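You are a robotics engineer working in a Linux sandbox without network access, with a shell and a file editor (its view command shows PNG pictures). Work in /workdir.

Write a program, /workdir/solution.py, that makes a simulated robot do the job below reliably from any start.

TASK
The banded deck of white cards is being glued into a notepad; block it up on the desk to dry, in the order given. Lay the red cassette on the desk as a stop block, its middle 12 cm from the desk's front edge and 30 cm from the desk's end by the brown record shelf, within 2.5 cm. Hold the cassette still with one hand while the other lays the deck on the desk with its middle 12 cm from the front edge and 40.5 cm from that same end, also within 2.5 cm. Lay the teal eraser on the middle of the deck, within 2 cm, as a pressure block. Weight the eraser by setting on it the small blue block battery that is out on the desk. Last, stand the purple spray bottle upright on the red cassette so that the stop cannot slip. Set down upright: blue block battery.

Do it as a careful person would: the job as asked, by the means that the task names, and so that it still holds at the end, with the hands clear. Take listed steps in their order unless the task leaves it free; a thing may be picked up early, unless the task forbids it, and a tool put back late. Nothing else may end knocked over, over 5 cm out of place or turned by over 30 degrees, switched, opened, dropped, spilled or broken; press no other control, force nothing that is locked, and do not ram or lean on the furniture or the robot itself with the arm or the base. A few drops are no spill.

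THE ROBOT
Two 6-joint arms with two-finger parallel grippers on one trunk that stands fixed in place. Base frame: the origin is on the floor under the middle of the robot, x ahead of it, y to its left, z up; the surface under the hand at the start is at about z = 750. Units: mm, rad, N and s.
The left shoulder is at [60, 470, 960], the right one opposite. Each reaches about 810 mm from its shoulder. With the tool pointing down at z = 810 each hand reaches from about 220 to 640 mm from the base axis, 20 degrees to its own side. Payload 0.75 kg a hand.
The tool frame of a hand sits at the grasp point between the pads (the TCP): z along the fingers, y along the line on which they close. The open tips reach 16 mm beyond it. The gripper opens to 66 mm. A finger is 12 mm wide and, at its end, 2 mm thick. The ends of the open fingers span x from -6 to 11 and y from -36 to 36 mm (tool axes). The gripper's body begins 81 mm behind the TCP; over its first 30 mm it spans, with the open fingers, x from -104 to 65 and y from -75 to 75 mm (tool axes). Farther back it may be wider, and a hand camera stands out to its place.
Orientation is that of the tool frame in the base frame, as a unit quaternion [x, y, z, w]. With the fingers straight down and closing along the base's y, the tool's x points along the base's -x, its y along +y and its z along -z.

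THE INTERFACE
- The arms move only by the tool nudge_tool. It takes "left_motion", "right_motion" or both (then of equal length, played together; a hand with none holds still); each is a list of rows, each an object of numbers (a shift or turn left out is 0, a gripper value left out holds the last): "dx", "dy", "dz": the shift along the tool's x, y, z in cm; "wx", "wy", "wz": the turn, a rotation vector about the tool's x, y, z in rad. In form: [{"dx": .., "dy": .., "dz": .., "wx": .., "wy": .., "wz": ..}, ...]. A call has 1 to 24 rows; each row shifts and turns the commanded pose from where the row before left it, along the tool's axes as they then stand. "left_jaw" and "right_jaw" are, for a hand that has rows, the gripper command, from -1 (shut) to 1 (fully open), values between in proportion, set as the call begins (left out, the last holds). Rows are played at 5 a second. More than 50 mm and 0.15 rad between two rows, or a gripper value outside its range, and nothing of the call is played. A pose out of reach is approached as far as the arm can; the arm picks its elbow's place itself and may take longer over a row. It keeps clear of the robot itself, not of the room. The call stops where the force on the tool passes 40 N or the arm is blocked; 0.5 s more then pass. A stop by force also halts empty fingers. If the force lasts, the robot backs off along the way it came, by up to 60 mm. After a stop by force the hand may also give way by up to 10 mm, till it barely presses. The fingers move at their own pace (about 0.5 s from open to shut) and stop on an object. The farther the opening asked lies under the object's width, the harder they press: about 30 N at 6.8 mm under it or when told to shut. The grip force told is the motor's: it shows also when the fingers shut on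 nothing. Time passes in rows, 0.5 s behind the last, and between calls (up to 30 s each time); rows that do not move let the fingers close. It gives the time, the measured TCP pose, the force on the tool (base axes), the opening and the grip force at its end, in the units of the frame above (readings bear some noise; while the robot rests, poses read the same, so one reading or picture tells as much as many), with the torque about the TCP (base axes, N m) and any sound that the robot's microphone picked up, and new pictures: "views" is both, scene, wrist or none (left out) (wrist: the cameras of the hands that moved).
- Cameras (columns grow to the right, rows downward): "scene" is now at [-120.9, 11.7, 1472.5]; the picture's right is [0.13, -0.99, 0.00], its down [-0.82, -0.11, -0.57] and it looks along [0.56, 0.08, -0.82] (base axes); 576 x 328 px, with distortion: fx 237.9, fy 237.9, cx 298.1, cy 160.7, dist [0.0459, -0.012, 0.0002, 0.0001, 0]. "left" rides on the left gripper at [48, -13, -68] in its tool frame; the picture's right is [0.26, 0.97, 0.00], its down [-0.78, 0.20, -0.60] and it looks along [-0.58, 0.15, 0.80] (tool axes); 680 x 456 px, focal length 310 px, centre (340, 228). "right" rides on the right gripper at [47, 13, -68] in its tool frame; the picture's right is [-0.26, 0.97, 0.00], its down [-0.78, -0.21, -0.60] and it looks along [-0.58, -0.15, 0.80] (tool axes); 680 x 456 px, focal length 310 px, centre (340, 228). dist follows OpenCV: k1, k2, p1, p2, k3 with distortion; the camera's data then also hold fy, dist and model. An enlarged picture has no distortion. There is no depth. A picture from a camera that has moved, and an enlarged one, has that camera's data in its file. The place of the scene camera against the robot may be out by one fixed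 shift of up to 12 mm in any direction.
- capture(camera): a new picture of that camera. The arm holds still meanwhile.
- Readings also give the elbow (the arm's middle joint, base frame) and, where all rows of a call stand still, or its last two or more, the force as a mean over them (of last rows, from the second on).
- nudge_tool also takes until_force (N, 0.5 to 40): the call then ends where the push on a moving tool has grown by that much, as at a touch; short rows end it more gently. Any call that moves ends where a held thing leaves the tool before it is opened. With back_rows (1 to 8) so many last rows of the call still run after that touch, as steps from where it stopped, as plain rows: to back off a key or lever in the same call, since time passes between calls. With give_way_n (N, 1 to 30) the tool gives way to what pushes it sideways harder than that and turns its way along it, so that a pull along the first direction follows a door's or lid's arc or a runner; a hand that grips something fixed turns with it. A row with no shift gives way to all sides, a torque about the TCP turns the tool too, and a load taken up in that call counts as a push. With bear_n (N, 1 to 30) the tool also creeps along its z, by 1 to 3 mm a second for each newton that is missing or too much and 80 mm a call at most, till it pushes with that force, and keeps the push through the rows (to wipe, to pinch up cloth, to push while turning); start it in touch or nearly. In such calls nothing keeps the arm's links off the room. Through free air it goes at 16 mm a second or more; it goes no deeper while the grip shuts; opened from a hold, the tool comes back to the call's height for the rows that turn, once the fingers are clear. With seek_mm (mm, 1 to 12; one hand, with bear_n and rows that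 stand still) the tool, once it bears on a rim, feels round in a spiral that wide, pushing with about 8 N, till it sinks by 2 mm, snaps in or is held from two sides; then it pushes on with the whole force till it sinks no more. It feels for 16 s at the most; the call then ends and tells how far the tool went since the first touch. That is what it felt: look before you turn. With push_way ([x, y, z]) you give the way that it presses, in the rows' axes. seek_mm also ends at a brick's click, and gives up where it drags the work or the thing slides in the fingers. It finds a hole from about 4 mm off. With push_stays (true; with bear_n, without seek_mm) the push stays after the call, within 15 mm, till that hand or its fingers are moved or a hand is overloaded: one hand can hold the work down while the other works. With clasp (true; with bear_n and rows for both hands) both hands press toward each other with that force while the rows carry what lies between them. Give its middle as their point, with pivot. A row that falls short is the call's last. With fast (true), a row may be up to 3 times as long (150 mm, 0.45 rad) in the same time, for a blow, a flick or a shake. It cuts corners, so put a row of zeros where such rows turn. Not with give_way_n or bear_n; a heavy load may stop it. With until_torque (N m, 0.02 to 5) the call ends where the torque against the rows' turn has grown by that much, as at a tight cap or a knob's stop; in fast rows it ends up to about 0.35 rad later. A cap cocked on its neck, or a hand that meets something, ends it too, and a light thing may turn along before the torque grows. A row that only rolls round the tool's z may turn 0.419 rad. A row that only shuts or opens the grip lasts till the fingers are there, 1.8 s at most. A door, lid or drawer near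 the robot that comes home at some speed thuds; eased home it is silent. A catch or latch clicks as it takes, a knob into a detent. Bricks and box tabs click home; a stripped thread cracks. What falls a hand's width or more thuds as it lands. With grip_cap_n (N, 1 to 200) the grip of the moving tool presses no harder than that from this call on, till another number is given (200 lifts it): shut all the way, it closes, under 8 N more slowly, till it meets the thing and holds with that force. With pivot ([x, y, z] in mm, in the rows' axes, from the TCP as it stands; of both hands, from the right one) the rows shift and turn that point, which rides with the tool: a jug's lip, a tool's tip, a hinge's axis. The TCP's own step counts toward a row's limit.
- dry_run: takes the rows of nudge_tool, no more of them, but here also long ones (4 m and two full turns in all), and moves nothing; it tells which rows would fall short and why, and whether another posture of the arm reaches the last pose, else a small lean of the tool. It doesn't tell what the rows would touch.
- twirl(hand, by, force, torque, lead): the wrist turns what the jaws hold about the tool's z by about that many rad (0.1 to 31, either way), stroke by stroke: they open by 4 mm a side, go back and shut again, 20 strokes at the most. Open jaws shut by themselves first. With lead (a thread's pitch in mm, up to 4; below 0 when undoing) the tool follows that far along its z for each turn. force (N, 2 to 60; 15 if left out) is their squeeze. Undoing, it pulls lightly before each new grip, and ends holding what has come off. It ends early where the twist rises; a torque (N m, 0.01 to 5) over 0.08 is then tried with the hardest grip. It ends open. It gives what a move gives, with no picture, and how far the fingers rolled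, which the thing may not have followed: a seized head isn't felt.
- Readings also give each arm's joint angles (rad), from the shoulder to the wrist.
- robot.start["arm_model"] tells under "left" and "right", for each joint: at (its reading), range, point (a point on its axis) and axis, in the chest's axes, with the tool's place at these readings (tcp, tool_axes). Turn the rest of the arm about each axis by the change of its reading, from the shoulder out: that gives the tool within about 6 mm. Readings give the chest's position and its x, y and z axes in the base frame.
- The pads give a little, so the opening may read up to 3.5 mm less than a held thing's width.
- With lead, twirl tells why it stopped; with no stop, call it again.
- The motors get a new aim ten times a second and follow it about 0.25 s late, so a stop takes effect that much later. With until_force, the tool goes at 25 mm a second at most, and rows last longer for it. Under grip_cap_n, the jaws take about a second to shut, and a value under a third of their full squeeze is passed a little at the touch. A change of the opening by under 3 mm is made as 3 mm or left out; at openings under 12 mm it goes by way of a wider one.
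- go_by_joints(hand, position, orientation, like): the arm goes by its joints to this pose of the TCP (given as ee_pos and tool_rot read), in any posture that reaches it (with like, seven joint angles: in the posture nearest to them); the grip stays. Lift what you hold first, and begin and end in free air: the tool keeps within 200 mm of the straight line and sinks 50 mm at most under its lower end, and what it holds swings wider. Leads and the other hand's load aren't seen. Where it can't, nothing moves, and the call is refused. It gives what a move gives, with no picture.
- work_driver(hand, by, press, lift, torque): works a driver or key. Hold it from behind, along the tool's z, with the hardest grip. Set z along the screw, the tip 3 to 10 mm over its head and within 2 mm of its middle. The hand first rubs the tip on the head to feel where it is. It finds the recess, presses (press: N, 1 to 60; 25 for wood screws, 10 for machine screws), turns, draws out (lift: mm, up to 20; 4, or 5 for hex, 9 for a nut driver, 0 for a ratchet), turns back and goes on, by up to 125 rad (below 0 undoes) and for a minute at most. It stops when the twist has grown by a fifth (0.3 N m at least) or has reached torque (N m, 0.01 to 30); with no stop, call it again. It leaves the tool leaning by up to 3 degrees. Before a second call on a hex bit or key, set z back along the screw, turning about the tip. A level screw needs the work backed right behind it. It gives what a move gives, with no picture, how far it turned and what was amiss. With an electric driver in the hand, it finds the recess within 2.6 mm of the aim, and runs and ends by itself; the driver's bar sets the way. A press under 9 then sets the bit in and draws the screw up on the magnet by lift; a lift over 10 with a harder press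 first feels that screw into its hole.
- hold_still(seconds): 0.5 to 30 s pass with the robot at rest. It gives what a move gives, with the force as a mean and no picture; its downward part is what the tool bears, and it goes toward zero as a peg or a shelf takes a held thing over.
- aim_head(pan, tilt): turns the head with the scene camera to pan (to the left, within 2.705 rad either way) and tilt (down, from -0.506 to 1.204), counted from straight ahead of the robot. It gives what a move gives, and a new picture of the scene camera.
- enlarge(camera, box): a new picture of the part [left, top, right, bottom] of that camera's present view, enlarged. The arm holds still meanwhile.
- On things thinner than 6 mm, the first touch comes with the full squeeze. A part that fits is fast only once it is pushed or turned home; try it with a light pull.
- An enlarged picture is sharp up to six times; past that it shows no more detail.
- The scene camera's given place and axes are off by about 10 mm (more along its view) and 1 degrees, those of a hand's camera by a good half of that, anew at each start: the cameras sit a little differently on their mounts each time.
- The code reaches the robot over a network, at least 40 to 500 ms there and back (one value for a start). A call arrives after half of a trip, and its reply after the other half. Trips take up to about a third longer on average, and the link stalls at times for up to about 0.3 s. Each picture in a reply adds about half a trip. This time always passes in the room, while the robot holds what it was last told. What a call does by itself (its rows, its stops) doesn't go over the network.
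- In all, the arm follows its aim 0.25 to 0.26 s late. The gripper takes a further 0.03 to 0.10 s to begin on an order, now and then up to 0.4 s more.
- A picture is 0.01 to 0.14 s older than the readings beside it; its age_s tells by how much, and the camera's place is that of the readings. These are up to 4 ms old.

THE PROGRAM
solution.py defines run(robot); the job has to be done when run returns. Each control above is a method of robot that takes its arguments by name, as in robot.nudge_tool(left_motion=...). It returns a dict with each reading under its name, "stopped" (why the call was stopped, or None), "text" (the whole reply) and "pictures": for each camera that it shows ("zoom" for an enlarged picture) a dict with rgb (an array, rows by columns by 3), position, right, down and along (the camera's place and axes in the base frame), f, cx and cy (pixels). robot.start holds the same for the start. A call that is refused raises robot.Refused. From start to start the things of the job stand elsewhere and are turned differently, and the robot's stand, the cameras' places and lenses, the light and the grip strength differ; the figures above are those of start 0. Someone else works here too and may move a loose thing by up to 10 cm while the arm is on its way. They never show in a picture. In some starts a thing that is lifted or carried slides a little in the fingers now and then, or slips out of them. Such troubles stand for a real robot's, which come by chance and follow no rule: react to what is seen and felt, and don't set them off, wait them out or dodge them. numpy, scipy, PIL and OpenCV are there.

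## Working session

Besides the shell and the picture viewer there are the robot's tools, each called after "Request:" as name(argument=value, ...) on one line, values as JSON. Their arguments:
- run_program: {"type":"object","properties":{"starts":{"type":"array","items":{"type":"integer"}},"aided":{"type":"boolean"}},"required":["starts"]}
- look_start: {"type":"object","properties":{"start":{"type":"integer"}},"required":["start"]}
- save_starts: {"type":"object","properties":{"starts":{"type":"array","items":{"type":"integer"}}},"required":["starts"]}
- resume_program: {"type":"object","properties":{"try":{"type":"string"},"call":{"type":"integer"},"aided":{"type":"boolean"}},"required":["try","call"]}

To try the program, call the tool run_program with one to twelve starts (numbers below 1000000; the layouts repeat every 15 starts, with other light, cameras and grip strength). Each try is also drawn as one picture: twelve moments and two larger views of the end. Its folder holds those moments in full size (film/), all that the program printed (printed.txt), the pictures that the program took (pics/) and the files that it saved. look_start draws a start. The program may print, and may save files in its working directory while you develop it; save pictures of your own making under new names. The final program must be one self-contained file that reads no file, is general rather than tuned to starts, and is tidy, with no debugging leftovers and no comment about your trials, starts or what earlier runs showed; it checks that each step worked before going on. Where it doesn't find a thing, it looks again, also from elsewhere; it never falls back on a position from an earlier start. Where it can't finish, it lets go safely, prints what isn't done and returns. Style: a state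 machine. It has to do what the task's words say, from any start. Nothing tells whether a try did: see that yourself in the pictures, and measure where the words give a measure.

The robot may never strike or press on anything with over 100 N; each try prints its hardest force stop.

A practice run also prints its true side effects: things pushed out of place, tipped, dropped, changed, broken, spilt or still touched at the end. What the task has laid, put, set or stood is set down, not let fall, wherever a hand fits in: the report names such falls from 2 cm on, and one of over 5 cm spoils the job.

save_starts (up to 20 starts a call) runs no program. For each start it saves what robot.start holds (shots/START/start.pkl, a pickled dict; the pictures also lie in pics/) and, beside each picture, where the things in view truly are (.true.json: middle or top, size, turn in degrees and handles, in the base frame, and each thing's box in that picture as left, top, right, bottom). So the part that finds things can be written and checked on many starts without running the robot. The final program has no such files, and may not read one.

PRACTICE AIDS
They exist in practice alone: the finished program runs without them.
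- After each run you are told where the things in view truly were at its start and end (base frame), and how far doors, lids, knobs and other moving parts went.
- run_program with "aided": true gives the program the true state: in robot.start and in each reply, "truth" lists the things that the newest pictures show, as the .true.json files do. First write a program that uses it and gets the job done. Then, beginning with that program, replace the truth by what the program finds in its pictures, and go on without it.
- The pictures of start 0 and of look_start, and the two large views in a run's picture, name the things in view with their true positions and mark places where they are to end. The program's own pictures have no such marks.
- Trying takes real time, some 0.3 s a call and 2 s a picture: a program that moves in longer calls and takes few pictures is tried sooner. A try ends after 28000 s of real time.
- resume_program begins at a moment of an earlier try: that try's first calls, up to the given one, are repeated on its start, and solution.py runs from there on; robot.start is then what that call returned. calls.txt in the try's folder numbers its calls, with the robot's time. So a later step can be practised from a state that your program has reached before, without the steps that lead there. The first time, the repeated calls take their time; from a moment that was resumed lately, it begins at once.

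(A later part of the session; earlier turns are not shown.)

```bash
cd /workdir && cat src/50_desk.py
```

```text
# ---------------------------------------------------------------- what is known of the desk

PLATFORM = Solid.spanning((-400, 178), (-700, 700), (0, 835))  # the robot's own stand
FROM_FRONT = 120.0
FROM_END = {CASSETTE: 300.0, DECK: 405.0}
RESTS_ON = {ERASER: DECK, BATTERY: ERASER, BOTTLE: CASSETTE}
ALLOWED = {CASSETTE: (14, 14), DECK: (14, 14), ERASER: (11, 11), BATTERY: (16, 7), BOTTLE: (18, 14)}  # along, across
SURE = 0.45  # fit from which a thing counts as found
TUMBLED = np.array([30, 30, 8, 0.15, 0.15, 1.0])


class Desk:
    """The desk's corner and the things' last seen poses."""

    def __init__(self):
        self.front, self.end, self.level = 200.0, 400.0, DESK_HEIGHT
        self.poses = {}

    def area(self):
        return (self.front, self.front + 430), (self.end - 800, self.end)

    def solids(self, but=()):
        """What to keep clear of, the desk top first: the stand, the gear at the back and the things of the job."""
        fixed = [Solid.spanning((0, 1500), (-1500, 1500), (0, self.level)), PLATFORM,
                 Solid.spanning((self.front + 400, 1500), (-1500, 1500), (0, self.level + 30)),
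                 Solid.spanning((self.front + 500, 1500), (-1500, 1500), (0, self.level + 250))]
        return fixed + [solid for thing, pose in self.poses.items() if thing not in but for solid in thing.solids(pose)]

    def find_corner(self, views):
        """Finds the front edge and the left end, where the white top stops. Tells whether both are clear."""
        views = [view.without([PLATFORM.corners().clip((0, -700, 700))] if view.gap is None else []) for view in views]
        x, y = np.meshgrid(np.arange(120.0, 640), np.arange(520.0, -300, -1), indexing="ij")
        white = colour_share(views, "white", np.dstack([x, y, np.full(x.shape, self.level)]))

        def rise(profile):
            wide, narrow = (np.convolve(profile, np.r_[np.ones(n), 0, -np.ones(n)] / n, "same") for n in (20, 3))
            near = 20 + wide[20:300].argmax()
            return near - 10 + narrow[near - 10:near + 10].argmax(), wide[near]

        row, front_step = rise(np.percentile(white[:, 260:], 60, axis=1))
        column, end_step = rise(np.percentile(white[row + 10:row + 300], 60, axis=0))
        self.front, self.end = x[row, 0], y[0, column]
        return min(front_step, end_step) > 0.4

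    def find_level(self, views):
        """Takes the height of the top from the flat things that lie on it."""
        heights = []
        for thing in (CASSETTE, DECK):
            if thing in self.poses:
                pose = self.poses[thing]
                clear = [view for view in views if thing.outline.support(pose[None], [view], 4.0)[0][0] > 0.4]
                if len(clear) > 2:
                    heights.append(thing.outline.fit(pose, clear, RESTING * [1, 1, 6, 1, 1, 1])[Z, 3])
        rise = np.mean(heights) - self.level if heights else 0.0
        self.level += rise
        self.poses = {thing: shift(z=rise) @ pose for thing, pose in self.poses.items()}

    def views_of(self, thing, views):
        """The views, less what the taller things hide."""
        def top(some):
            return max(solid.corners()[:, Z].max() for solid in some.solids(self.poses[some]))

        taller = [other for other in self.poses if thing in self.poses and top(other) > top(thing) + 5]
        return [view.without(s.corners() for other in taller for s in other.solids(self.poses[other])) for view in views]

    def search(self, thing, views, area=None):
        """Looks for a thing standing or lying on the desk, or on what it belongs on. Tells whether it is found."""
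        area = area or self.area()
        tries = [(area, self.level, stance) for stance in (np.eye(4), *thing.stances)]
        if RESTS_ON.get(thing) in self.poses and thing in self.poses:
            x, y, z = self.goals(thing)[0][:3, 3]
            tries.append((((x - 30, x + 30), (y - 30, y + 30)), z, np.eye(4)))
        found = [thing.find(self.views_of(thing, views), *args) for args in tries]
        pose, quality = max(found, key=lambda result: result[1] + 0.1 * result[0][Z, Z])
        if quality >= SURE:
            self.poses[thing] = pose
        return quality >= SURE

    def refit(self, thing, views, freedom=RESTING):
        """Measures a thing where it was last seen. Tells whether it is there."""
        views = self.views_of(thing, views)
        pose = thing.outline.fit(self.poses[thing], views, freedom)
        there = thing.outline.support(pose[None], views, 1.5)[0][0] >= SURE
        if there:
            self.poses[thing] = pose
        return there

    def watch(self, view, things):
        """Follows those of the things that the view should show and that are no longer where they were."""
        for thing in things:
            pose, views = self.poses[thing], self.views_of(thing, [view])
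            if thing.outline.support(pose[None], views, 1.5)[1][0] > 0.5:
                seen = thing.outline.fit(pose, views, RESTING)
                if thing.outline.support(seen[None], views, 1.5)[0][0] < SURE:
                    self.search(thing, [view], self.around(thing))
                elif np.linalg.norm(seen[:3, 3] - pose[:3, 3]) > 12:
                    self.poses[thing] = seen

    def around(self, thing):
        return tuple((middle - 130, middle + 130) for middle in self.poses[thing][:2, 3])

    def goals(self, thing):
        """The poses in which a thing may end."""
        if thing in RESTS_ON:
            base = RESTS_ON[thing]
            middle = upright(self.poses[base]) @ shift(z=base.size[Z])
        else:
            y = self.end - FROM_END[thing]
            if thing is DECK:
                y = np.clip(self.poses[CASSETTE][Y, 3] - 106, y - 12, y)
            middle = shift(self.front + FROM_FRONT, y, self.level) @ turn(Z, math.pi / 2)
        return np.array([middle, middle @ turn(Z, math.pi)])

    def in_place(self, thing):
        if thing not in self.poses or RESTS_ON.get(thing, CASSETTE) not in self.poses:
            return False
        off = np.linalg.solve(self.goals(thing)[0], self.poses[thing])
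        return (np.abs(off[:3, 3]) < (*ALLOWED[thing], 6)).all() and off[Z, Z] > 0.99

    def in_the_way(self, thing):
        """The things that lie on a thing or where it is to go, the uppermost first."""
        lifted = thing.solids(shift(z=6) @ self.poses[thing])[0]
        place = thing.solids(shift(z=4) @ self.goals(thing)[0])[0]
        blocking = []
        for other, pose in self.poses.items():
            points = apply(pose, other.bulk())
            on_it = pose[Z, 3] > self.poses[thing][Z, 3] + 5 and lifted.distance(points * [1, 1, 0] + [
                0, 0, lifted.pose[Z, 3]]).min() < -1
            beneath = points[:, Z].max() < place.pose[Z, 3] - place.half[Z]
            neighbour = {thing, other} == {CASSETTE, DECK} and self.in_place(other)
            if other is not thing and (on_it or not beneath and not neighbour and place.distance(points).min() < 12):
                blocking.append(other)
        return sorted(blocking, key=lambda other: -self.poses[other][Z, 3])

    def free_spots(self, thing):
        """Poses on the desk near a thing, clear of the others and of the places that the job needs."""
        spots = shift(*block(self.front + np.arange(60, 280, 20), self.end - np.arange(80, 660, 20), [self.level]).T)
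        spots = spots @ turn(Z, yaw_of(self.poses[thing]))
        needed = [solid for flat in FROM_END for solid in flat.solids(self.goals(flat)[0])]
        room = clearance(apply(spots, thing.bulk()), 0.0, self.solids(but=[thing])[1:] + needed)
        cost = np.linalg.norm(spots[:, :2, 3] - self.poses[thing][:2, 3], axis=1) + 2000 * crowding(room, 55)
        return spots[np.argsort(cost)[:12:2]]
```

```bash
cd /workdir && cat src/60_job.py
```

```text
# ---------------------------------------------------------------- handling

LEANS = np.radians(np.arange(-50, 51, 10))
CARRY_HEIGHT = 20.0
# From a grasp to where the hand's camera sees the whole thing, the best first.
VANTAGES = shift([35, 0, 60, -35, 45, 0], 0, [-85, -85, -60, -80, -52, -56])


@dataclass
class Plan:
    """Which hand takes a thing, how, and where it puts it."""
    arm: Arm
    grip: np.ndarray  # the tool's pose in the thing's frame
    width: float
    choice: int  # among the goals

    @property
    def opening(self):
        return min(self.width + 32, OPENING)


def grips_of(thing, leans=LEANS):
    """Poses of the tool in a thing's frame, with the width that the fingers close on."""
    return [(shift(z=thing.grip_height) @ pointing(side * math.pi / 2 + half, lean) @ shift(*-TIP) @ shift(z=thing.bite),
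             width)
            for side, width in enumerate(thing.grip_widths) for half in (0, math.pi) for lean in leans]


def hover_of(thing):
    """From a grasp to where the fingertips are clear of the thing."""
    return shift(z=-(thing.size[Z] - thing.grip_height + thing.bite + 22))


class Handler:
    """Looks, picks up and sets down, with either hand."""

    def __init__(self, robot):
        self.robot = robot
        self.arms = [Arm(robot, hand) for hand in HANDS]
        self.head, self.scene = Head(), robot.start["pictures"]["scene"]
        self.desk = Desk()
        self.random = np.random.default_rng(0)
        self.holder = None

    def other(self, arm):
        return self.arms[arm is self.arms[0]]

    def solids(self, arm, but=()):
        but = (*but, arm.load.thing) if arm.load else but
        return self.desk.solids(but) + self.other(arm).solids()

    def park(self, arm):
        goal = shift(*PARKING[arm.hand]) @ pointing(-arm.linkage.side * 0.5, 0.0)
        if np.linalg.norm(arm.pose[:3, 3] - goal[:3, 3]) > 60:
            arm.travel(goal, self.solids(arm), 45)

    # -- looking

    def overview(self, points=None):
        """An enlarged picture from the head that takes in the points, or else the whole work area."""
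        if points is None:
            points = np.r_[block((200, 700), (-400, 400), [DESK_HEIGHT]), [(560, 250, DESK_HEIGHT + 230)]]
        local = apply(np.linalg.inv(camera_pose_in(self.scene)), points)
        pixels = local[:, :2] / local[:, 2:] * self.scene["f"] + (self.scene["cx"], self.scene["cy"])
        size = np.array(self.scene["rgb"].shape[1::-1])
        half = size / 2 * np.clip((np.ptp(pixels, axis=0) / size).max(), 0.17, 0.9)
        middle = np.clip((pixels.min(0) + pixels.max(0)) / 2, half, size - half)
        box = np.r_[middle - half, middle + half].round().astype(int).tolist()
        picture = self.robot.enlarge(camera="scene", box=box)["pictures"]["zoom"]
        return View(picture, self.head, camera_pose_in(picture))

    def unmasked_by_arms(self, view):
        return view.without(solid.corners() for arm in self.arms for solid in arm.solids())

    def watch(self):
        """Checks from the head whether anything has been moved."""
        held = [arm.load.thing for arm in self.arms if arm.load]
        self.desk.watch(self.unmasked_by_arms(self.overview()), [t for t in self.desk.poses if t not in held])

    def look_at(self, arm, target, distances, unlike=(), margin=40):
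        """Takes a picture of a spot from a free place, in a posture unlike the given ones or else a near one."""
        count = 600
        tools = pointing(*(self.random.uniform(-limit, limit, count) for limit in (math.pi, 0.7, 0.45)))
        cameras = tools @ arm.linkage.mount()
        tools[:, :3, 3] = target - cameras[:, :3, 3] - cameras[:, :3, Z] * self.random.uniform(*distances, (count, 1))
        q, spare = arm.angles(tools)
        solids = self.solids(arm)
        good = (spare > 0.1) & (cameras[:, Z, Z] < -0.62) & (clearance(*arm.balls(q, arm.gap), solids) > margin)
        differences = np.array([np.linalg.norm((q - before) * [3, 3, 3, 1, 2, 0.7], axis=1) for before in (arm.q, *unlike)])
        merit = np.minimum(differences.min(0), 2.5) - 0.1 * differences[0] if len(unlike) else -differences[0]
        for index in [i for i in np.argsort(-merit) if good[i]][:5]:
            path = arm.route(arm.pose, tools[index], solids, margin=margin)
            if path is not None:
                arm.follow(path, 22)
                return [arm.look()]
        return []

    def vantage(self, arm, grasp):
        """A pose near a grasp from which to look at the thing."""
        q, spare = arm.angles(grasp @ VANTAGES)
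        room = clearance(*arm.balls(q, OPENING), self.solids(arm))
        merit = np.minimum(spare, 0.05) / 0.05 + np.minimum(room, 15) / 15 - 0.01 * np.arange(len(VANTAGES))
        return grasp @ VANTAGES[merit.argmax()]

    def seek(self, thing):
        """Finds a thing that is not where it was: from the head, then with the hands' cameras from several places."""
        free = [arm for arm in self.arms if arm is not self.holder]
        for arm in free:
            self.park(arm)
        if self.desk.search(thing, [self.unmasked_by_arms(self.overview())]):
            return
        for arm in free:
            views = []
            for x, y in ((120, 280), (250, 120), (250, 280)):
                target = (self.desk.front + x, self.desk.end - 360 + arm.linkage.side * (y - 100), self.desk.level)
                views += self.look_at(arm, target, (260, 400), [view.reading for view in views])
            self.park(arm)
            if views and self.desk.search(thing, views):
                return
        self.desk.poses.pop(thing, None)
        raise Setback(f"the {thing.name} is not to be seen")

    def measure(self, thing, views, freedom=RESTING):
        """Measures a thing from close by. Tells whether it was seen."""
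        return self.desk.refit(thing, views, freedom) or self.desk.search(thing, views, self.desk.around(thing))

    # -- planning

    def lifts(self, start, goal):
        """The raised poses between which a thing is carried."""
        height = max(self.desk.level + CARRY_HEIGHT, start[Z, 3] + 15, goal[Z, 3] + 15)
        return [shift(z=height - pose[Z, 3]) @ pose for pose in (start, goal)]

    def grasp_cost(self, arm, thing, pose, grips, gaps):
        """How awkward each grip is with the thing in this pose; infinite where it cannot be had."""
        tools = pose @ grips
        q, spare = arm.angles(np.array([tools, tools @ hover_of(thing)]))
        solids = self.solids(arm, but=[thing])
        below = [solid for solid in solids if solid.corners()[:, Z].max() < pose[Z, 3] + 14]
        beside = [solid for solid in solids if not any(solid is low for low in below)]
        room = np.minimum(clearance(*arm.balls(q, gaps), beside), clearance(*arm.balls(q, gaps), below) + 12)
        room = np.minimum(room, clearance(*arm.balls(q), thing.solids(pose)) + 5)
        tips = apply(tools, block([TIP[X]], (-gaps / 2 - 2, gaps / 2 + 2), [TIP[Z] - 3]))
        room = np.minimum(room, clearance(tips, 0.0, [s for s in below if s.corners()[:, Z].max() > pose[Z, 3] + 4]) * 2)
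        cost = 3 * (1 + tools[:, Z, Z]) + 4 * crowding(room, 35).max(0) + crowding(spare, 0.35).max(0)
        cost += 0.5 * (arm.angles(tools @ VANTAGES[0])[1] < 0.05)
        return np.where((spare.min(0) > 0) & (room.min(0) > 4), cost, np.inf)

    def plan(self, thing, goals, arms):
        """The least awkward way to take a thing to one of the goals."""
        pose, options = self.desk.poses[thing], []
        leans = LEANS if pose[Z, Z] > 0.9 else np.radians(np.arange(-70, 71, 10))
        for arm, width in itertools.product(arms, thing.grip_widths):
            grips = np.array([grip for grip, own in grips_of(thing, leans) if own == width])
            plans = [Plan(arm, grip, width, 0) for grip in grips]
            pick = self.grasp_cost(arm, thing, pose, grips, plans[0].opening) + 0.5 * (width != thing.grip_widths[0])
            for choice, goal in enumerate(goals):
                costs = pick + self.grasp_cost(arm, thing, goal, grips, plans[0].opening)
                costs += 0.1 * abs(yaw_of(goal @ np.linalg.inv(pose)))
                options += [(cost, Plan(arm, grip, width, choice)) for cost, grip in zip(costs, grips) if cost < np.inf]
        for _, plan in sorted(options, key=lambda option: option[0])[:25]:
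            start, goal = (lifted @ plan.grip for lifted in self.lifts(pose, goals[plan.choice]))
            load = Load(thing, np.linalg.inv(plan.grip))
            if plan.arm.route(start, goal, self.solids(plan.arm, but=[thing]), load) is not None:
                return plan
        raise Setback(f"no way to move the {thing.name}")

    # -- picking up and setting down

    def approach(self, thing, goals, arms):
        """Brings a hand over a thing, following it if it is moved meanwhile. Returns the plan."""
        for _ in range(5):
            for arm in arms:
                if len(arms) > 1 and arm.pose[Z, 3] < 1000:
                    self.park(arm)
            plan, before = self.plan(thing, goals(), arms), self.desk.poses[thing]
            arm = plan.arm
            if self.other(arm) is not self.holder:
                self.park(self.other(arm))
            arm.set_gap(OPENING)
            vantage = self.vantage(arm, before @ plan.grip)
            arm.travel(vantage, self.solids(arm))
            self.watch()
            views = [arm.look()]
            if not self.measure(thing, views):
                self.seek(thing)
                continue
            if self.has_moved(thing, before):
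                continue
            arm.glide(self.desk.poses[thing] @ plan.grip @ hover_of(thing), pace=12)
            if thing is BOTTLE:
                return plan
            views.append(arm.look())
            if self.desk.refit(thing, views[1:]):
                self.desk.refit(thing, views)
                return plan
            arm.glide(vantage, pace=12)
            if self.measure(thing, [arm.look()]) and not self.has_moved(thing, before):
                arm.glide(self.desk.poses[thing] @ plan.grip @ hover_of(thing), pace=12)
                return plan
        raise Setback(f"the {thing.name} does not stay in sight")

    def has_moved(self, thing, before):
        step = between(before, self.desk.poses[thing])
        return np.linalg.norm(step[:3]) > 18 or np.linalg.norm(step[3:]) > 0.3

    def pick_up(self, thing, plan):
        arm, pose = plan.arm, self.desk.poses[thing]
        grasp = pose @ plan.grip
        if plan.opening < OPENING:
            arm.set_gap(plan.opening)
        if OPENING - plan.width < 12:
            self.tilt_in(arm, grasp)
        else:
            arm.settle(grasp @ hover_of(thing) @ shift(z=16))
            arm.settle(grasp, 2.5)
        arm.set_gap(0)
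        if not -5 < arm.gap - plan.width < 2.5:
            raise Setback(f"missed the {thing.name}")
        within = np.linalg.solve(arm.pose, pose)
        within[Y, 3] = np.linalg.inv(plan.grip)[Y, 3]
        within[:3, :3] = plan.grip[:3, :3].T
        arm.load = Load(thing, within)

    @staticmethod
    def tilt_in(arm, grasp):
        """Gets round a thing almost as wide as the opening: one finger goes down beside it and nudges it along
        while the other swings down."""
        pivot = TIP + [0, OPENING / 2, 0]

        def tilted(outward, angle):
            return grasp @ shift(y=outward) @ shift(*pivot) @ turn(X, angle) @ shift(*-pivot)

        arm.settle(tilted(7, 0.23) @ shift(z=-12), 2.5)
        arm.settle(tilted(7, 0.23), 2.5)
        arm.settle(tilted(-6, 0.23), 2.5)
        arm.glide(tilted(-13, 0.0), pace=6, rest=2)

    def check_load(self, arm, plan):
        """Sees that the thing is still held, and how. Returns the view, less the thing."""
        view, load = arm.look(), arm.load
        if arm.gap < plan.width - 6:
            arm.load = None
            raise Setback(f"the {load.thing.name} slipped out")
        outline, views = load.thing.outline, [self.unmasked_by_arms(self.overview())] if load.thing is BOTTLE else [view]
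        pose = outline.fit(arm.pose @ load.within, views, GRIPPED)
        if outline.support(pose[None], views, 1.0)[0][0] > 0.3:
            load.within = np.linalg.solve(arm.pose, pose)
        return view.without(solid.corners() for solid in load.thing.solids(arm.pose @ load.within))

    def carry(self, thing, plan, goals):
        """Lifts the thing in the hand and takes it, low, to just over its goal."""
        arm = plan.arm
        start, _ = self.lifts(arm.pose @ arm.load.within, goals()[plan.choice])
        arm.glide(start @ np.linalg.inv(arm.load.within), pace=5)
        del self.desk.poses[thing]
        self.check_load(arm, plan)
        base = RESTS_ON.get(thing, CASSETTE if thing is DECK else None)
        for _ in range(3):
            goal = goals()[plan.choice]
            arm.travel(self.lifts(start @ shift(z=-15), goal)[1] @ np.linalg.inv(arm.load.within), self.solids(arm))
            view = self.check_load(arm, plan)
            if base is not None and not self.desk.refit(base, [view]):
                self.watch()
            if np.linalg.norm(goals()[plan.choice][:3, 3] - goal[:3, 3]) < 12:
                return
        raise Setback(f"the place for the {thing.name} keeps changing")

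    def set_down(self, plan, goal):
        """Lowers the thing till it rests, lets go and draws the fingers out."""
        arm, load = plan.arm, plan.arm.load
        tool = goal @ np.linalg.inv(load.within)
        arm.settle(shift(z=7) @ tool)
        arm.glide(shift(z=2) @ tool, pace=3)
        arm.press_down(2, 6)
        self.desk.poses[load.thing] = upright(shift(z=goal[Z, 3] - (arm.pose @ load.within)[Z, 3]) @ arm.pose @ load.within)
        arm.load = None
        arm.set_gap(plan.opening)
        arm.glide(arm.pose @ hover_of(load.thing), pace=5)

    def back_off(self, arm):
        """Draws an empty hand back from where it is, as far as the arm allows."""
        for goal in (arm.pose @ shift(z=-50), shift(z=50) @ arm.pose, arm.pose @ shift(z=-25)):
            if arm.angles(goal)[1] > -0.1:
                return arm.glide(goal, pace=12)

    def move(self, thing, goals, arms):
        """Takes a thing to one of the poses that goals() gives, and looks at where it came to rest."""
        plan = self.approach(thing, goals, arms)
        arm = plan.arm
        self.pick_up(thing, plan)
        self.carry(thing, plan, goals)
        self.set_down(plan, goals()[plan.choice])
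        arm.set_gap(OPENING)
        views = [arm.look()]
        arm.glide(self.vantage(arm, self.desk.poses[thing] @ plan.grip), pace=12)
        views.append(arm.look())
        if not self.measure(thing, views, RESTING * [1, 1, 3, 1, 1, 1]):
            self.seek(thing)

    # -- holding

    def hold(self, arm, thing, keep_free):
        """Presses two fingertips on a flat thing, with the hand clear of the given solids."""
        spread = 30.0
        places = [shift(x, 8, thing.size[Z]) @ pointing(yaw, lean) @ shift(*-TIP)
                  for x in (-24, 0, 24) for yaw in np.arange(12) * math.pi / 6 for lean in LEANS[1:-1]]
        for _ in range(3):
            before = self.desk.poses[thing]
            tools = before @ np.array(places)
            q, spare = arm.angles(np.array([tools, tools @ shift(z=-30), tools @ VANTAGES[0]]))
            room = clearance(*arm.balls(q, spread), self.solids(arm, but=[thing])[1:])
            apart = clearance(*arm.balls(q[0], spread), keep_free)
            cost = 2 * (1 + tools[:, Z, Z]) + 5 * crowding(room, 40).max(0) + 5 * crowding(apart, 60)
            cost += crowding(spare, 0.35).max(0) + np.where((spare.min(0) > 0) & (room.min(0) > 8), 0, np.inf)
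            if cost.min() == np.inf:
                break
            place = places[cost.argmin()]
            arm.travel(before @ place @ VANTAGES[0], self.solids(arm))
            if not self.measure(thing, [arm.look()]):
                self.seek(thing)
            if not self.has_moved(thing, before):
                tool = self.desk.poses[thing] @ place
                self.holder = arm
                arm.set_gap(spread)
                arm.glide(tool @ shift(z=-30), shift(z=10) @ tool, pace=12)
                arm.settle(shift(z=2) @ tool, 2.0)
                arm.press_down(5, 8, stay=True)
                if abs(arm.pose[Z, 3] - tool[Z, 3]) < 4.5:
                    return
                break
        raise Setback(f"could not hold the {thing.name}")

    def release_hold(self):
        arm, self.holder = self.holder, None
        if arm is not None:
            arm.glide(shift(z=14) @ arm.pose, shift(z=14) @ arm.pose @ shift(z=-50), pace=6)
            arm.set_gap(OPENING)

    def let_go(self):
        """Empties both hands, setting down what they hold, and draws them back."""
        for arm in self.arms:
            if arm is not self.holder and arm.pose[Z, 3] < 1030:
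                arm.look()
                if arm.load and arm.gap > 8:
                    arm.press_down(2, 16)
                if arm.load:
                    self.desk.poses[arm.load.thing] = upright(arm.pose @ arm.load.within)
                arm.load = None
                arm.set_gap(OPENING)
                self.back_off(arm)
        self.release_hold()


# ---------------------------------------------------------------- the job


class State(Enum):
    SURVEY = auto()
    LAY_CASSETTE = auto()
    LAY_DECK = auto()
    LAY_ERASER = auto()
    SET_BATTERY = auto()
    STAND_BOTTLE = auto()
    INSPECT = auto()
    RECOVER = auto()
    DONE = auto()
    GIVE_UP = auto()


STEPS = {State.LAY_CASSETTE: CASSETTE, State.LAY_DECK: DECK, State.LAY_ERASER: ERASER,
         State.SET_BATTERY: BATTERY, State.STAND_BOTTLE: BOTTLE}


class Job(Handler):
    """The state machine: each state does its step and names the next state."""

    PATIENCE = 10  # setbacks that are put up with

    def __init__(self, robot):
        super().__init__(robot)
        self.surveyed = False
        self.setbacks = []

    def run(self):
        state = State.SURVEY
        actions = {State.SURVEY: self.survey, State.LAY_DECK: self.lay_deck,
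                   State.INSPECT: self.inspect, State.RECOVER: self.recover}
        while state not in (State.DONE, State.GIVE_UP):
            try:
                state = actions[state]() if state in actions else self.lay(STEPS[state], self.arms)
            except (Setback, self.robot.Refused) as setback:
                print(f"{state.name}: {setback}")
                self.setbacks.append(setback)
                state = State.RECOVER if len(self.setbacks) <= self.PATIENCE else State.GIVE_UP
        if state is State.GIVE_UP:
            self.give_up()
        else:
            print("done")

    def next_step(self):
        return next((state for state, thing in STEPS.items() if not self.desk.in_place(thing)), State.INSPECT)

    def survey(self):
        """Calibrates the arms and cameras on what lies about, and finds the desk's corner and the things."""
        desk = self.desk
        desk.poses = {}
        unknown = [Solid.spanning((300, 700), (-400, 400), (0, 985))]
        for arm in self.arms:
            arm.set_gap(OPENING)
            arm.travel(shift(*PARKING[arm.hand]) @ pointing(-arm.linkage.side * 0.5, 0.0), self.solids(arm) + unknown)
        self.scene = self.robot.aim_head(pan=0.0, tilt=0.93)["pictures"]["scene"]
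        views = [self.overview()]
        desk.front = 270.0
        for thing in THINGS:
            desk.search(thing, views, ((200, 700), (-400, 400)))
        if BOTTLE not in desk.poses:
            raise Setback("the bottle is not to be seen")
        for arm in self.arms:
            side, own = arm.linkage.side, []
            targets = [(560, 60 * side, 330), (400, 150 * side, 300), (270, 230 * side, 260), (540, -60, 240),
                       (360, 0, 200), (560, 0, 200), (300, 100 * side, 190), (420, 250 * side, 300)]
            for x, y, distance in targets:
                own += self.look_at(arm, (x, y, desk.level), (distance * 0.8, distance * 1.2),
                                    [arm.q] + [view.reading for view in own], margin=60)
            self.park(arm)
            views += own
        views.append(self.overview())
        agreeing = calibrate(views)
        if min(agreeing.values()) < 20 or not desk.find_corner(views):
            raise Setback("the survey is not clear")
        desk.poses = {}
        for thing in THINGS:
            desk.search(thing, views[-1:]) or desk.search(thing, views)
        desk.find_level(views)
        desk.find_corner(views)
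        self.surveyed = True
        return self.next_step()

    def make_room(self, thing):
        for needed in (thing, RESTS_ON.get(thing, CASSETTE)):
            if needed not in self.desk.poses:
                self.seek(needed)
        for other in self.desk.in_the_way(thing):
            spots = self.desk.free_spots(other)
            self.move(other, lambda: spots, self.arms)

    def lay(self, thing, arms):
        """Puts a thing in its place and checks that it is there."""
        if self.holder is None:
            self.make_room(thing)
        self.move(thing, lambda: self.desk.goals(thing), arms)
        if not self.desk.in_place(thing):
            raise Setback(f"the {thing.name} is not in its place")
        return self.next_step()

    def lay_deck(self):
        """Lays the deck with the right hand while the left one holds the cassette still."""
        left, right = self.arms
        self.make_room(DECK)
        self.park(right)
        columns = [Solid.spanning((-45, 45), (-80, 80), (0, 260), upright(pose))
                   for pose in (self.desk.poses[DECK], self.desk.goals(DECK)[0])]
        self.hold(left, CASSETTE, columns)
        self.lay(DECK, [right])
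        self.release_hold()
        self.park(left)
        return self.next_step()

    def inspect(self):
        """With the hands clear, checks that everything is still in its place."""
        for arm in self.arms:
            self.park(arm)
        self.watch()
        state = self.next_step()
        return State.DONE if state is State.INSPECT else state

    def recover(self):
        """Lets go, gets the hands out of the way and looks at the desk anew."""
        self.let_go()
        if not self.surveyed:
            return State.SURVEY
        self.watch()
        for arm in self.arms:
            self.park(arm)
        self.watch()
        return self.next_step()

    def give_up(self):
        try:
            self.let_go()
            for arm in self.arms:
                self.park(arm)
        except (Setback, self.robot.Refused) as setback:
            print(f"could not draw back: {setback}")
        print("not in place:", ", ".join(thing.name for thing in THINGS if not self.desk.in_place(thing)))


def run(robot):
    Job(robot).run()
```

```bash
cd /workdir && cat dev/rec.py dev/build.sh dev/sum.py dev/show.py dev/load.py dev/tplan.py; ls runs; python3 dev/sum.py 008 | head -120
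```

```text
# ======== development recorder
import pickle, time, traceback, sys
np.set_printoptions(suppress=True, linewidth=220)
_LOG = open('dbg.txt', 'w'); _TRUTH = {}; _T = [0.0]; _VIEWS = []; _CALLS = [0]
_NAMES = {'cassette':'cassette','banded card deck':'deck','eraser':'eraser','block battery':'battery','desk cleaner bottle':'bottle'}
def _log(*a): print('%6.1f #%d' % (_T[0], _CALLS[0]), *a, file=_LOG, flush=True)
def _p(P): return '(%.1f %.1f %.1f y%.1f t%.1f)' % (*P[:3, 3], np.degrees(yaw_of(P)), np.degrees(np.arccos(min(1, abs(P[2, 2])))))
def _d(a, b): return (between(a, b) * [1, 1, 1, 57.3, 57.3, 57.3]).round(1)
def _true(thing):
    t = _TRUTH.get(thing.name)
    if not t: return ''
    c = np.array(t['centre'], float); y = np.radians(t['yaw'])
    if thing is BOTTLE: c[:2] += 9.5 * np.array([np.cos(y), np.sin(y)])
    return 'true(%.1f %.1f %.0f y%.0f t%.0f)' % (c[0], c[1], t['foot_top_z'][0], t['yaw'], t['tilt'])
class _Robot:
    def __init__(s, r): s.r = r; s.start = r.start; s.Refused = r.Refused
    def __getattr__(s, name):
        def call(**kw):
            out = getattr(s.r, name)(**kw); _CALLS[0] += 1
            _T[0] = out.get('t', _T[0])
            for t in out.get('truth', []) or []:
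                if t['name'] in _NAMES and 'centre' in t and (t['name'] != 'cassette' or t['centre'][0] < _FRONT[0] + 370 and t['size'][1] < 65):
                    o = _TRUTH.get(_NAMES[t['name']])
                    if o and not _HELD(_NAMES[t['name']]) and np.linalg.norm(np.subtract(o['centre'], t['centre'])) > 8: _log('TRULY MOVED', t['name'], o['centre'], o['yaw'], '->', t['centre'], t['yaw'], t['tilt'])
                    _TRUTH[_NAMES[t['name']]] = t
                if t['name'] == 'desk front': _FRONT[:] = [t['top'][0] - 150, t['top'][1] + 1050]
            if out.get('stopped'): _log('STOPPED', out['stopped'])
            if 'Sound' in out['text'] or 'sound' in out['text']: _log('SOUND', [l for l in out['text'].split('\n') if 'ound' in l])
            _LAST[0] = out
            if 't' in out: _NUDGES.append((name, kw, {k: v for k, v in out.items() if k not in ('pictures', 'text', 'truth')}))
            return out
        return call
_NUDGES = []; _FRONT = [195, 0]; _LAST = [None]
def _wrap(cls, name, after=None, before=None):
    f = cls.__dict__[name]; static = isinstance(f, staticmethod); f = f.__func__ if static else f
    def g(*a, **k):
        if before: before(*a, **k)
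        out = f(*a, **k)
        if after: after(out, *a, **k)
        return out
    setattr(cls, name, staticmethod(g) if static else g)
def _force(s): return _LAST[0].get(s.hand + '_ft_force')
_wrap(Arm, 'glide', lambda o, s, *st, **k: _log('  glide', s.hand, _p(st[-1]), 'err', (s.pose[:3, 3] - st[-1][:3, 3]).round(1), _d(st[-1], s.pose)[3:], 'dq', ((s.q - s.linkage.motor_angles(st[-1])) * 1000).round(0), 'F', _force(s), 'gap', s.gap))
_wrap(Arm, 'travel', lambda o, s, g, *a, **k: _log('  travel', s.hand, _p(g), 'err', (s.pose[:3, 3] - g[:3, 3]).round(1), 'q', s.q.round(2), 'gap', s.gap))
_wrap(Arm, 'press_down', lambda o, s, *a, **k: _log('  pressed', s.hand, _p(s.pose), 'F', _force(s), 'gap', s.gap))
_wrap(Arm, 'set_gap', lambda o, s, g: _log('  gap', s.hand, g, s.gap, _p(s.pose)))
def _keep(v, tag):
    v.index = len(_VIEWS)
    _VIEWS.append(dict(rgb=cv2.imencode('.png', v.rgb)[1], f=v.focal, c=v.centre, who=tag, reading=v.reading, gap=v.gap, t=_T[0], truth=dict(_TRUTH)))
    _log('  view', v.index, tag)
_wrap(Arm, 'look', lambda v, s: _keep(v, s.hand))
_wrap(Handler, 'overview', lambda v, s, *a: _keep(v, 'zoom'))
def _fitlog(what):
    def after(o, s, thing, views, *a):
        P = s.poses.get(thing)
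        sup = thing.outline.support(P[None], s.views_of(thing, views), 1.5) if P is not None else ([0], [0])
        _log(what, thing.name, [v.index for v in views], bool(o), _p(P) if P is not None else None, _true(thing), 'sup %.2f shown %.2f' % (sup[0][0], sup[1][0]))
        if P is not None: _FITS.append((what, thing.name, [v.index for v in views], P, bool(o)))
    return after
_FITS = []
_wrap(Desk, 'refit', _fitlog('refit')); _wrap(Desk, 'search', _fitlog('search'))
_wrap(Thing, 'find', lambda o, s, v, *a: _log('    find', s.name, _p(o[0]), '%.2f' % o[1]))
_wrap(Desk, 'find_corner', lambda o, s, v: _log('corner', o, s.front, s.end, '%.1f' % s.level, 'true', _FRONT))
_wrap(Handler, 'plan', lambda o, s, thing, goals, arms: _log('PLAN', thing.name, o.arm.hand, _p(s.desk.poses[thing] @ o.grip), '->', _p(goals[o.choice] @ o.grip), o.width))
def _loadlog(o, s, arm, plan):
    P = arm.pose @ arm.load.within; th = arm.load.thing
    _log('load', th.name, _d(np.linalg.inv(plan.grip), arm.load.within), _p(P), _true(th), 'gap', arm.gap)
    _FITS.append(('load', th.name, [o.index, o.index + 1] if th is BOTTLE else [o.index], P, True))
_wrap(Handler, 'check_load', _loadlog)
for _n in ('seek', 'hold', 'release_hold', 'let_go', 'pick_up', 'set_down'):
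    _wrap(Handler, _n, before=(lambda n: lambda s, *a, **k: _log(n.upper(), *[x.name for x in a if isinstance(x, Thing)]))(_n))
_wrap(Job, 'recover', before=lambda s: _log('RECOVER after', s.setbacks[-1]))
_cal = calibrate
def calibrate(views):
    t = time.process_time(); o = _cal(views)
    _log('calibrated', len(views), list(o.values()), '%.1fs' % (time.process_time() - t))
    for m in o: _log('   ', np.where(m.ERROR_SPREAD < 1, m.error * 57.3, m.error).round(1))
    return o
_JOB = []
def _HELD(n): return any(a.load and a.load.thing.name == n for j in _JOB for a in j.arms)
def run(robot):
    job = Job(_Robot(robot)); _JOB.append(job)
    try: job.run()
    except Exception:
        _log(traceback.format_exc()); print(traceback.format_exc()[-900:])
    for th in THINGS: _log('END', th.name, _p(job.desk.poses[th]) if th in job.desk.poses else None, _true(th))
    start = {k: v for k, v in robot.start.items()}
    pickle.dump(dict(nudges=_NUDGES, views=_VIEWS, fits=_FITS, start=start, errors=dict(left=job.arms[0].linkage.error, right=job.arms[1].linkage.error, zoom=job.head.error), desk=(job.desk.front, job.desk.end, job.desk.level)), open('log.pkl', 'wb'))
    print('t', _T[0], 'calls', _CALLS[0], 'views', len(_VIEWS), 'cpu %.0f' % time.process_time())
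#!/bin/bash
cd /workdir
python3 - "$1" <<'P'
import glob,sys
s='\n\n\n'.join(open(f).read().strip('\n') for f in sorted(glob.glob('src/*.py')))+'\n'
if sys.argv[1]=='dev': s+=open('dev/rec.py').read()
compile(s,'solution.py','exec'); open('solution.py','w').write(s); print(len(s.split('\n')),'lines')
P
# sum.py RUNPREFIX : short report on the runs
import sys,glob,re,numpy as np
for d in sorted(glob.glob(f'/workdir/runs/{sys.argv[1]}*'),key=lambda d:(d.split('_')[0],int(d.split('start')[-1]))):
    try: L=open(d+'/dbg.txt').read().split('\n')
    except Exception: continue
    err=np.array([[float(v) for v in re.search(r'err \[(.*?)\]',l).group(1).split()] for l in L if ' glide ' in l] or [[0,0,0]])
    print('==',d.split('/')[-1],L[-2].split()[:2],'glide rms',np.sqrt((err**2).mean(0)).round(1),'max',np.abs(err).max(0))
    for l in L:
        if re.search('TRULY|STOPP|SOUND|RECOV|SEEK|Error|Traceback'+(('|'+sys.argv[2]) if len(sys.argv)>2 else ''),l): print('  ',l[:200])
# show.py RUN i j:thing ...   pictures with the last fit that used them
exec(open('/workdir/dev/load.py').read())
L,K,V=run_log(sys.argv[1]); ims=[]
for a in sys.argv[2:]:
    i,_,n=a.partition(':'); i=int(i)
    f=[f for f in L['fits'] if i in f[2] and (not n or f[1].startswith(n))]
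    ims.append(full(V[i],BY[f[-1][1]],f[-1][3]) if f else full(V[i]))
cv2.imwrite('view/w.png',grid(ims,min(3,len(ims)))[...,::-1])
import sys,glob,pickle,time; sys.path.insert(0,'/workdir/dev')
exec(compile(''.join(open(f).read() for f in sorted(glob.glob('/workdir/src/*.py'))),'/workdir/dev/_all.py','exec'))
open('/workdir/dev/_all.py','w').write(''.join(open(f).read() for f in sorted(glob.glob('/workdir/src/*.py'))))
np.set_printoptions(suppress=True,linewidth=200)
def old_views(s):
    L=pickle.load(open(f'/workdir/runs/004_start{s}/log.pkl','rb')); K={h:Linkage(h,L[0][1]) for h in HANDS}; K['zoom']=Head(); V=[]
    for tag,r in L:
        if tag.startswith('v ') or tag in('start','zoom'):
            for c,p in r['pictures'].items():
                if c=='scene': continue
                v=View(p,K[c],camera_pose_in(p)) if c=='zoom' else View(p,K[c],joints_in(r,c),66.)
                v.c=c; v.tag=tag; v.truth=r.get('truth'); V.append(v)
    return K,V,L
def calibrated(s):
    K,V,L=old_views(s); ref=pickle.load(open(f'/workdir/dev/ref{s}.pkl','rb'))
    for c in K: K[c].error=ref[c]
    for v in V: v.update()
    T={}
    for tag,r in L[:4]:
        for t in r.get('truth',[]):
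            if 'centre' in t and (t['name'] not in T or t['centre'][0]<T[t['name']]['centre'][0]): T[t['name']]=t
    return K,V,T
def tpose(t): return shift(*t['centre'][:2],750)@turn(Z,np.radians(t['yaw']))
def grid(ims,n,size=None):
    size=size or ims[0].shape[1::-1]
    ims=[cv2.resize(i,size,interpolation=cv2.INTER_AREA) for i in ims]
    while len(ims)%n: ims.append(ims[0]*0)
    return np.vstack([np.hstack(ims[i:i+n]) for i in range(0,len(ims),n)])
NAMES={'cassette':'cassette','deck':'banded card deck','eraser':'eraser','battery':'block battery','bottle':'desk cleaner bottle'}
def overlay(v,th,P,size=400,found=True):
    _,spot,pl,out=th.outline.contour(P[None],v); px=v.project(pl)
    c=(px.min(0)+px.max(0))/2; k=size/(np.ptp(px,axis=0).max()*1.3+10)
    M=np.array([[k,0,size/2-k*c[0]],[0,k,size/2-k*c[1]]])
    im=cv2.warpAffine(np.clip(v.balanced*210,0,255).astype(np.uint8),M,(size,size),flags=cv2.INTER_CUBIC)
    for p in px: cv2.circle(im,tuple(np.round(((p-c)*k+size/2)*8).astype(int)),10,(0,255,0),-1,cv2.LINE_AA,3)
    if found:
        pl,out,off,sc=th.outline.edges(P,v,3)
        for p in v.project(pl+out*off[:,None]): cv2.circle(im,tuple(np.round(((p-c)*k+size/2)*8).astype(int)),8,(255,0,255),-1,cv2.LINE_AA,3)
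    return im
def run_log(path):
    L=pickle.load(open(glob.glob(f'/workdir/runs/{path}*/log.pkl')[0],'rb')); K={h:Linkage(h,L['start']) for h in HANDS}; K['zoom']=Head()
    for c in K: K[c].error=L['errors'][c]
    class Lazy(dict):
        def __missing__(s,i):
            d=L['views'][i]; v=View(dict(rgb=cv2.imdecode(d['rgb'],1),f=d['f'],cx=d['c'][0]+.5,cy=d['c'][1]+.5),K[d['who']],d['reading'],d['gap']); v.index=i; v.who=d['who']; v.truth=d['truth']; s[i]=v; return v
    return L,K,Lazy()
BY={t.name:t for t in THINGS}
def full(v,th=None,P=None,size=(510,342)):
    im=np.clip(v.balanced*210,0,255).astype(np.uint8).copy(); im[v.hidden>0]//=2
    if P is not None:
        _,spot,pl,out=th.outline.contour(P[None],v)
        for p in v.project(pl): cv2.circle(im,tuple(np.round(np.clip(p,-1e4,1e4)*8).astype(int)),14,(0,255,0),-1,cv2.LINE_AA,3)
        pl,out,off,sc=th.outline.edges(P,v,3)
        for p in v.project(pl+out*off[:,None]): cv2.circle(im,tuple(np.round(p*8).astype(int)),10,(255,0,255),-1,cv2.LINE_AA,3)
    cv2.putText(im,str(v.index),(5,25),0,.8,(255,255,0),2)
    return cv2.resize(im,size,interpolation=cv2.INTER_AREA)
# offline check of the planners on all layouts
exec(open('/workdir/dev/load.py').read())
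import json
class R: pass
rng=np.random.default_rng(int(sys.argv[2]) if len(sys.argv)>2 else 0); jig=int(sys.argv[1])
for s in range(15):
    r=R(); r.start=pickle.load(open(f'/workdir/shots/{s}/start.pkl','rb'))
    th=[t for g in glob.glob(f'/workdir/shots/{s}/**/*.true.json',recursive=True) for t in json.load(open(g))['things']]
    J=Job(r); D=J.desk
    d=[t for t in th if t['name']=='desk front']; m=[t for t in th if t['name']=='card reader']
    D.front,D.end=(d[0]['top'][0]-150,d[0]['top'][1]+1050) if d else (m[0]['centre'][0]-390,m[0]['centre'][1]+450)
    for t in THINGS:
        c=sorted([x for x in th if x['name']==NAMES[t.name]],key=lambda x:x['centre'][0])[0]; D.poses[t]=tpose(c)@shift(9.5 if t is BOTTLE else 0)
    moved=''
    if jig:
        t=THINGS[rng.integers(5)]
        while True:
            a=rng.uniform(0,6.28); P=shift(*(rng.uniform(50,100)*np.array([np.cos(a),np.sin(a)])))@D.poses[t]@turn(Z,rng.uniform(-.5,.5))
            pts=apply(P,t.bulk())
            if clearance(pts,0.,D.solids([t])[1:])>15 and pts[:,0].min()>D.front+5 and pts[:,1].max()<D.end-5 and pts[:,0].max()<D.front+345: break
        D.poses[t]=P; moved=t.name
    def park(a): a.q=a.linkage.motor_angles(shift(*PARKING[a.hand])@pointing(-a.linkage.side*.5,0.))
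    out=[]; t0=time.time()
    def do(t,goals,arms):
        try:
            p=J.plan(t,goals,arms); a=p.arm; T=D.poses[t]@p.grip
            c=[J.grasp_cost(a,t,P,p.grip[None],p.opening)[0] for P in (D.poses[t],goals[p.choice])]
            ok=a.route(a.pose,J.vantage(a,T),J.solids(a)) is not None
            out.append('%s:%s %d° %.1f/%.1f%s'%(t.name[:4],a.hand[0],round(np.degrees(np.arccos(-T[2,2]))),*c,'' if ok else ' NOROUTE')); D.poses[t]=goals[p.choice]
        except Setback as e: out.append('FAIL '+t.name); D.poses[t]=goals[0]
    for t in THINGS:
        for a in J.arms: park(a)
        for o in D.in_the_way(t): out.append('aside'); do(o,D.free_spots(o),J.arms)
        if t is DECK:
            class Stop(Exception): pass
            L=J.arms[0]
            def tr(goal,sol,margin=30):
                T=goal@np.linalg.inv(VANTAGES[0]); out.append('hold %d°%s'%(round(np.degrees(np.arccos(-T[2,2]))),'' if L.route(L.pose,goal,sol) is not None else ' NOROUTE')); L.q=L.linkage.motor_angles(T); L.gap=30; raise Stop
            L.travel=tr
            try: J.lay_deck()
            except Stop: pass
            except Setback: out.append('FAIL hold')
            del L.travel
        do(t,D.goals(t),J.arms[1:] if t is DECK else J.arms); J.arms[0].gap=66
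    print(s,moved,' | '.join(out),'%.0fs'%(time.time()-t0))
002_start0
003_start2
004_start1
004_start13
004_start3
004_start4
005_start13
006_start3
007_start13
007_start3
007_start7
008_start12
008_start13
008_start5
008_start7
== 008_start5 ['574.1', '#291'] glide rms [1.6 2.1 4. ] max [ 5.5  8.4 13.8]
    241.9 #99 STOPPED stopped in row 6 (right hand): the held thing left the tool; the commanded pose is now the measured one
    241.9 #99 RECOVER after stopped in row 6 (right hand): the held thing left the tool; the commanded pose is now the measured one
    307.6 #129 TRULY MOVED banded card deck [342.0, -121.0, 755.0] -90.0 -> [350.0, -120.0, 755.0] -90.0 0
    333.7 #145 TRULY MOVED cassette [370.0, 98.0, 755.0] -91.0 -> [364.0, 105.0, 755.0] -91.0 0
    447.2 #206 SEEK battery
    454.3 #209 RECOVER after the battery is not in its place
    569.2 #274 RECOVER after no way to move the battery
    574.1 #277 RECOVER after no way to move the battery
    574.1 #279 RECOVER after no way to move the battery
    574.1 #281 RECOVER after no way to move the battery
    574.1 #283 RECOVER after no way to move the battery
    574.1 #285 RECOVER after no way to move the battery
    574.1 #287 RECOVER after no way to move the battery
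    574.1 #289 RECOVER after no way to move the battery
== 008_start7 ['422.5', '#214'] glide rms [1.2 1.3 3.5] max [ 3.3  3.3 10.8]
    155.2 #53 TRULY MOVED cassette [430.0, 174.0, 755.0] -90.0 -> [398.0, 268.0, 755.0] -88.0 0
    189.2 #70 TRULY MOVED cassette [403.0, 268.0, 755.0] -88.0 -> [411.0, 269.0, 755.0] -88.0 0
    407.4 #184 RECOVER after no free way for the left hand
    408.9 #187 RECOVER after no free way for the left hand
    410.4 #190 RECOVER after no free way for the left hand
    411.9 #193 RECOVER after no free way for the left hand
    413.4 #196 RECOVER after no free way for the left hand
    415.0 #199 RECOVER after no free way for the left hand
    416.5 #202 RECOVER after no free way for the left hand
    418.0 #205 RECOVER after no free way for the left hand
    419.5 #208 RECOVER after no free way for the left hand
    421.0 #211 RECOVER after no free way for the left hand
== 008_start12 ['588.2', '#246'] glide rms [2.2 2.  4.4] max [7.9 5.3 9.3]
    158.9 #55 TRULY MOVED cassette [325.0, 110.0, 755.0] -90.0 -> [316.0, 111.0, 755.0] -91.0 0
    187.3 #72 SEEK cassette
    212.2 #82 RECOVER after could not hold the cassette
    243.8 #95 RECOVER after could not hold the cassette
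    275.2 #108 RECOVER after could not hold the cassette
    306.2 #121 RECOVER after could not hold the cassette
    336.6 #134 RECOVER after could not hold the cassette
    367.4 #147 RECOVER after could not hold the cassette
    397.4 #160 RECOVER after could not hold the cassette
    427.3 #173 RECOVER after could not hold the cassette
    511.5 #216 RECOVER after could not hold the cassette
    542.3 #229 RECOVER after could not hold the cassette
== 008_start13 ['504.2', '#228'] glide rms [1.4 1.4 3.1] max [ 3.7  4.5 10.8]
     12.7 #6 RECOVER after the bottle is not to be seen
    206.3 #72 TRULY MOVED cassette [272.0, 150.0, 755.0] -90.0 -> [263.0, 150.0, 755.0] -90.0 0
    498.6 #225 SEEK bottle
```

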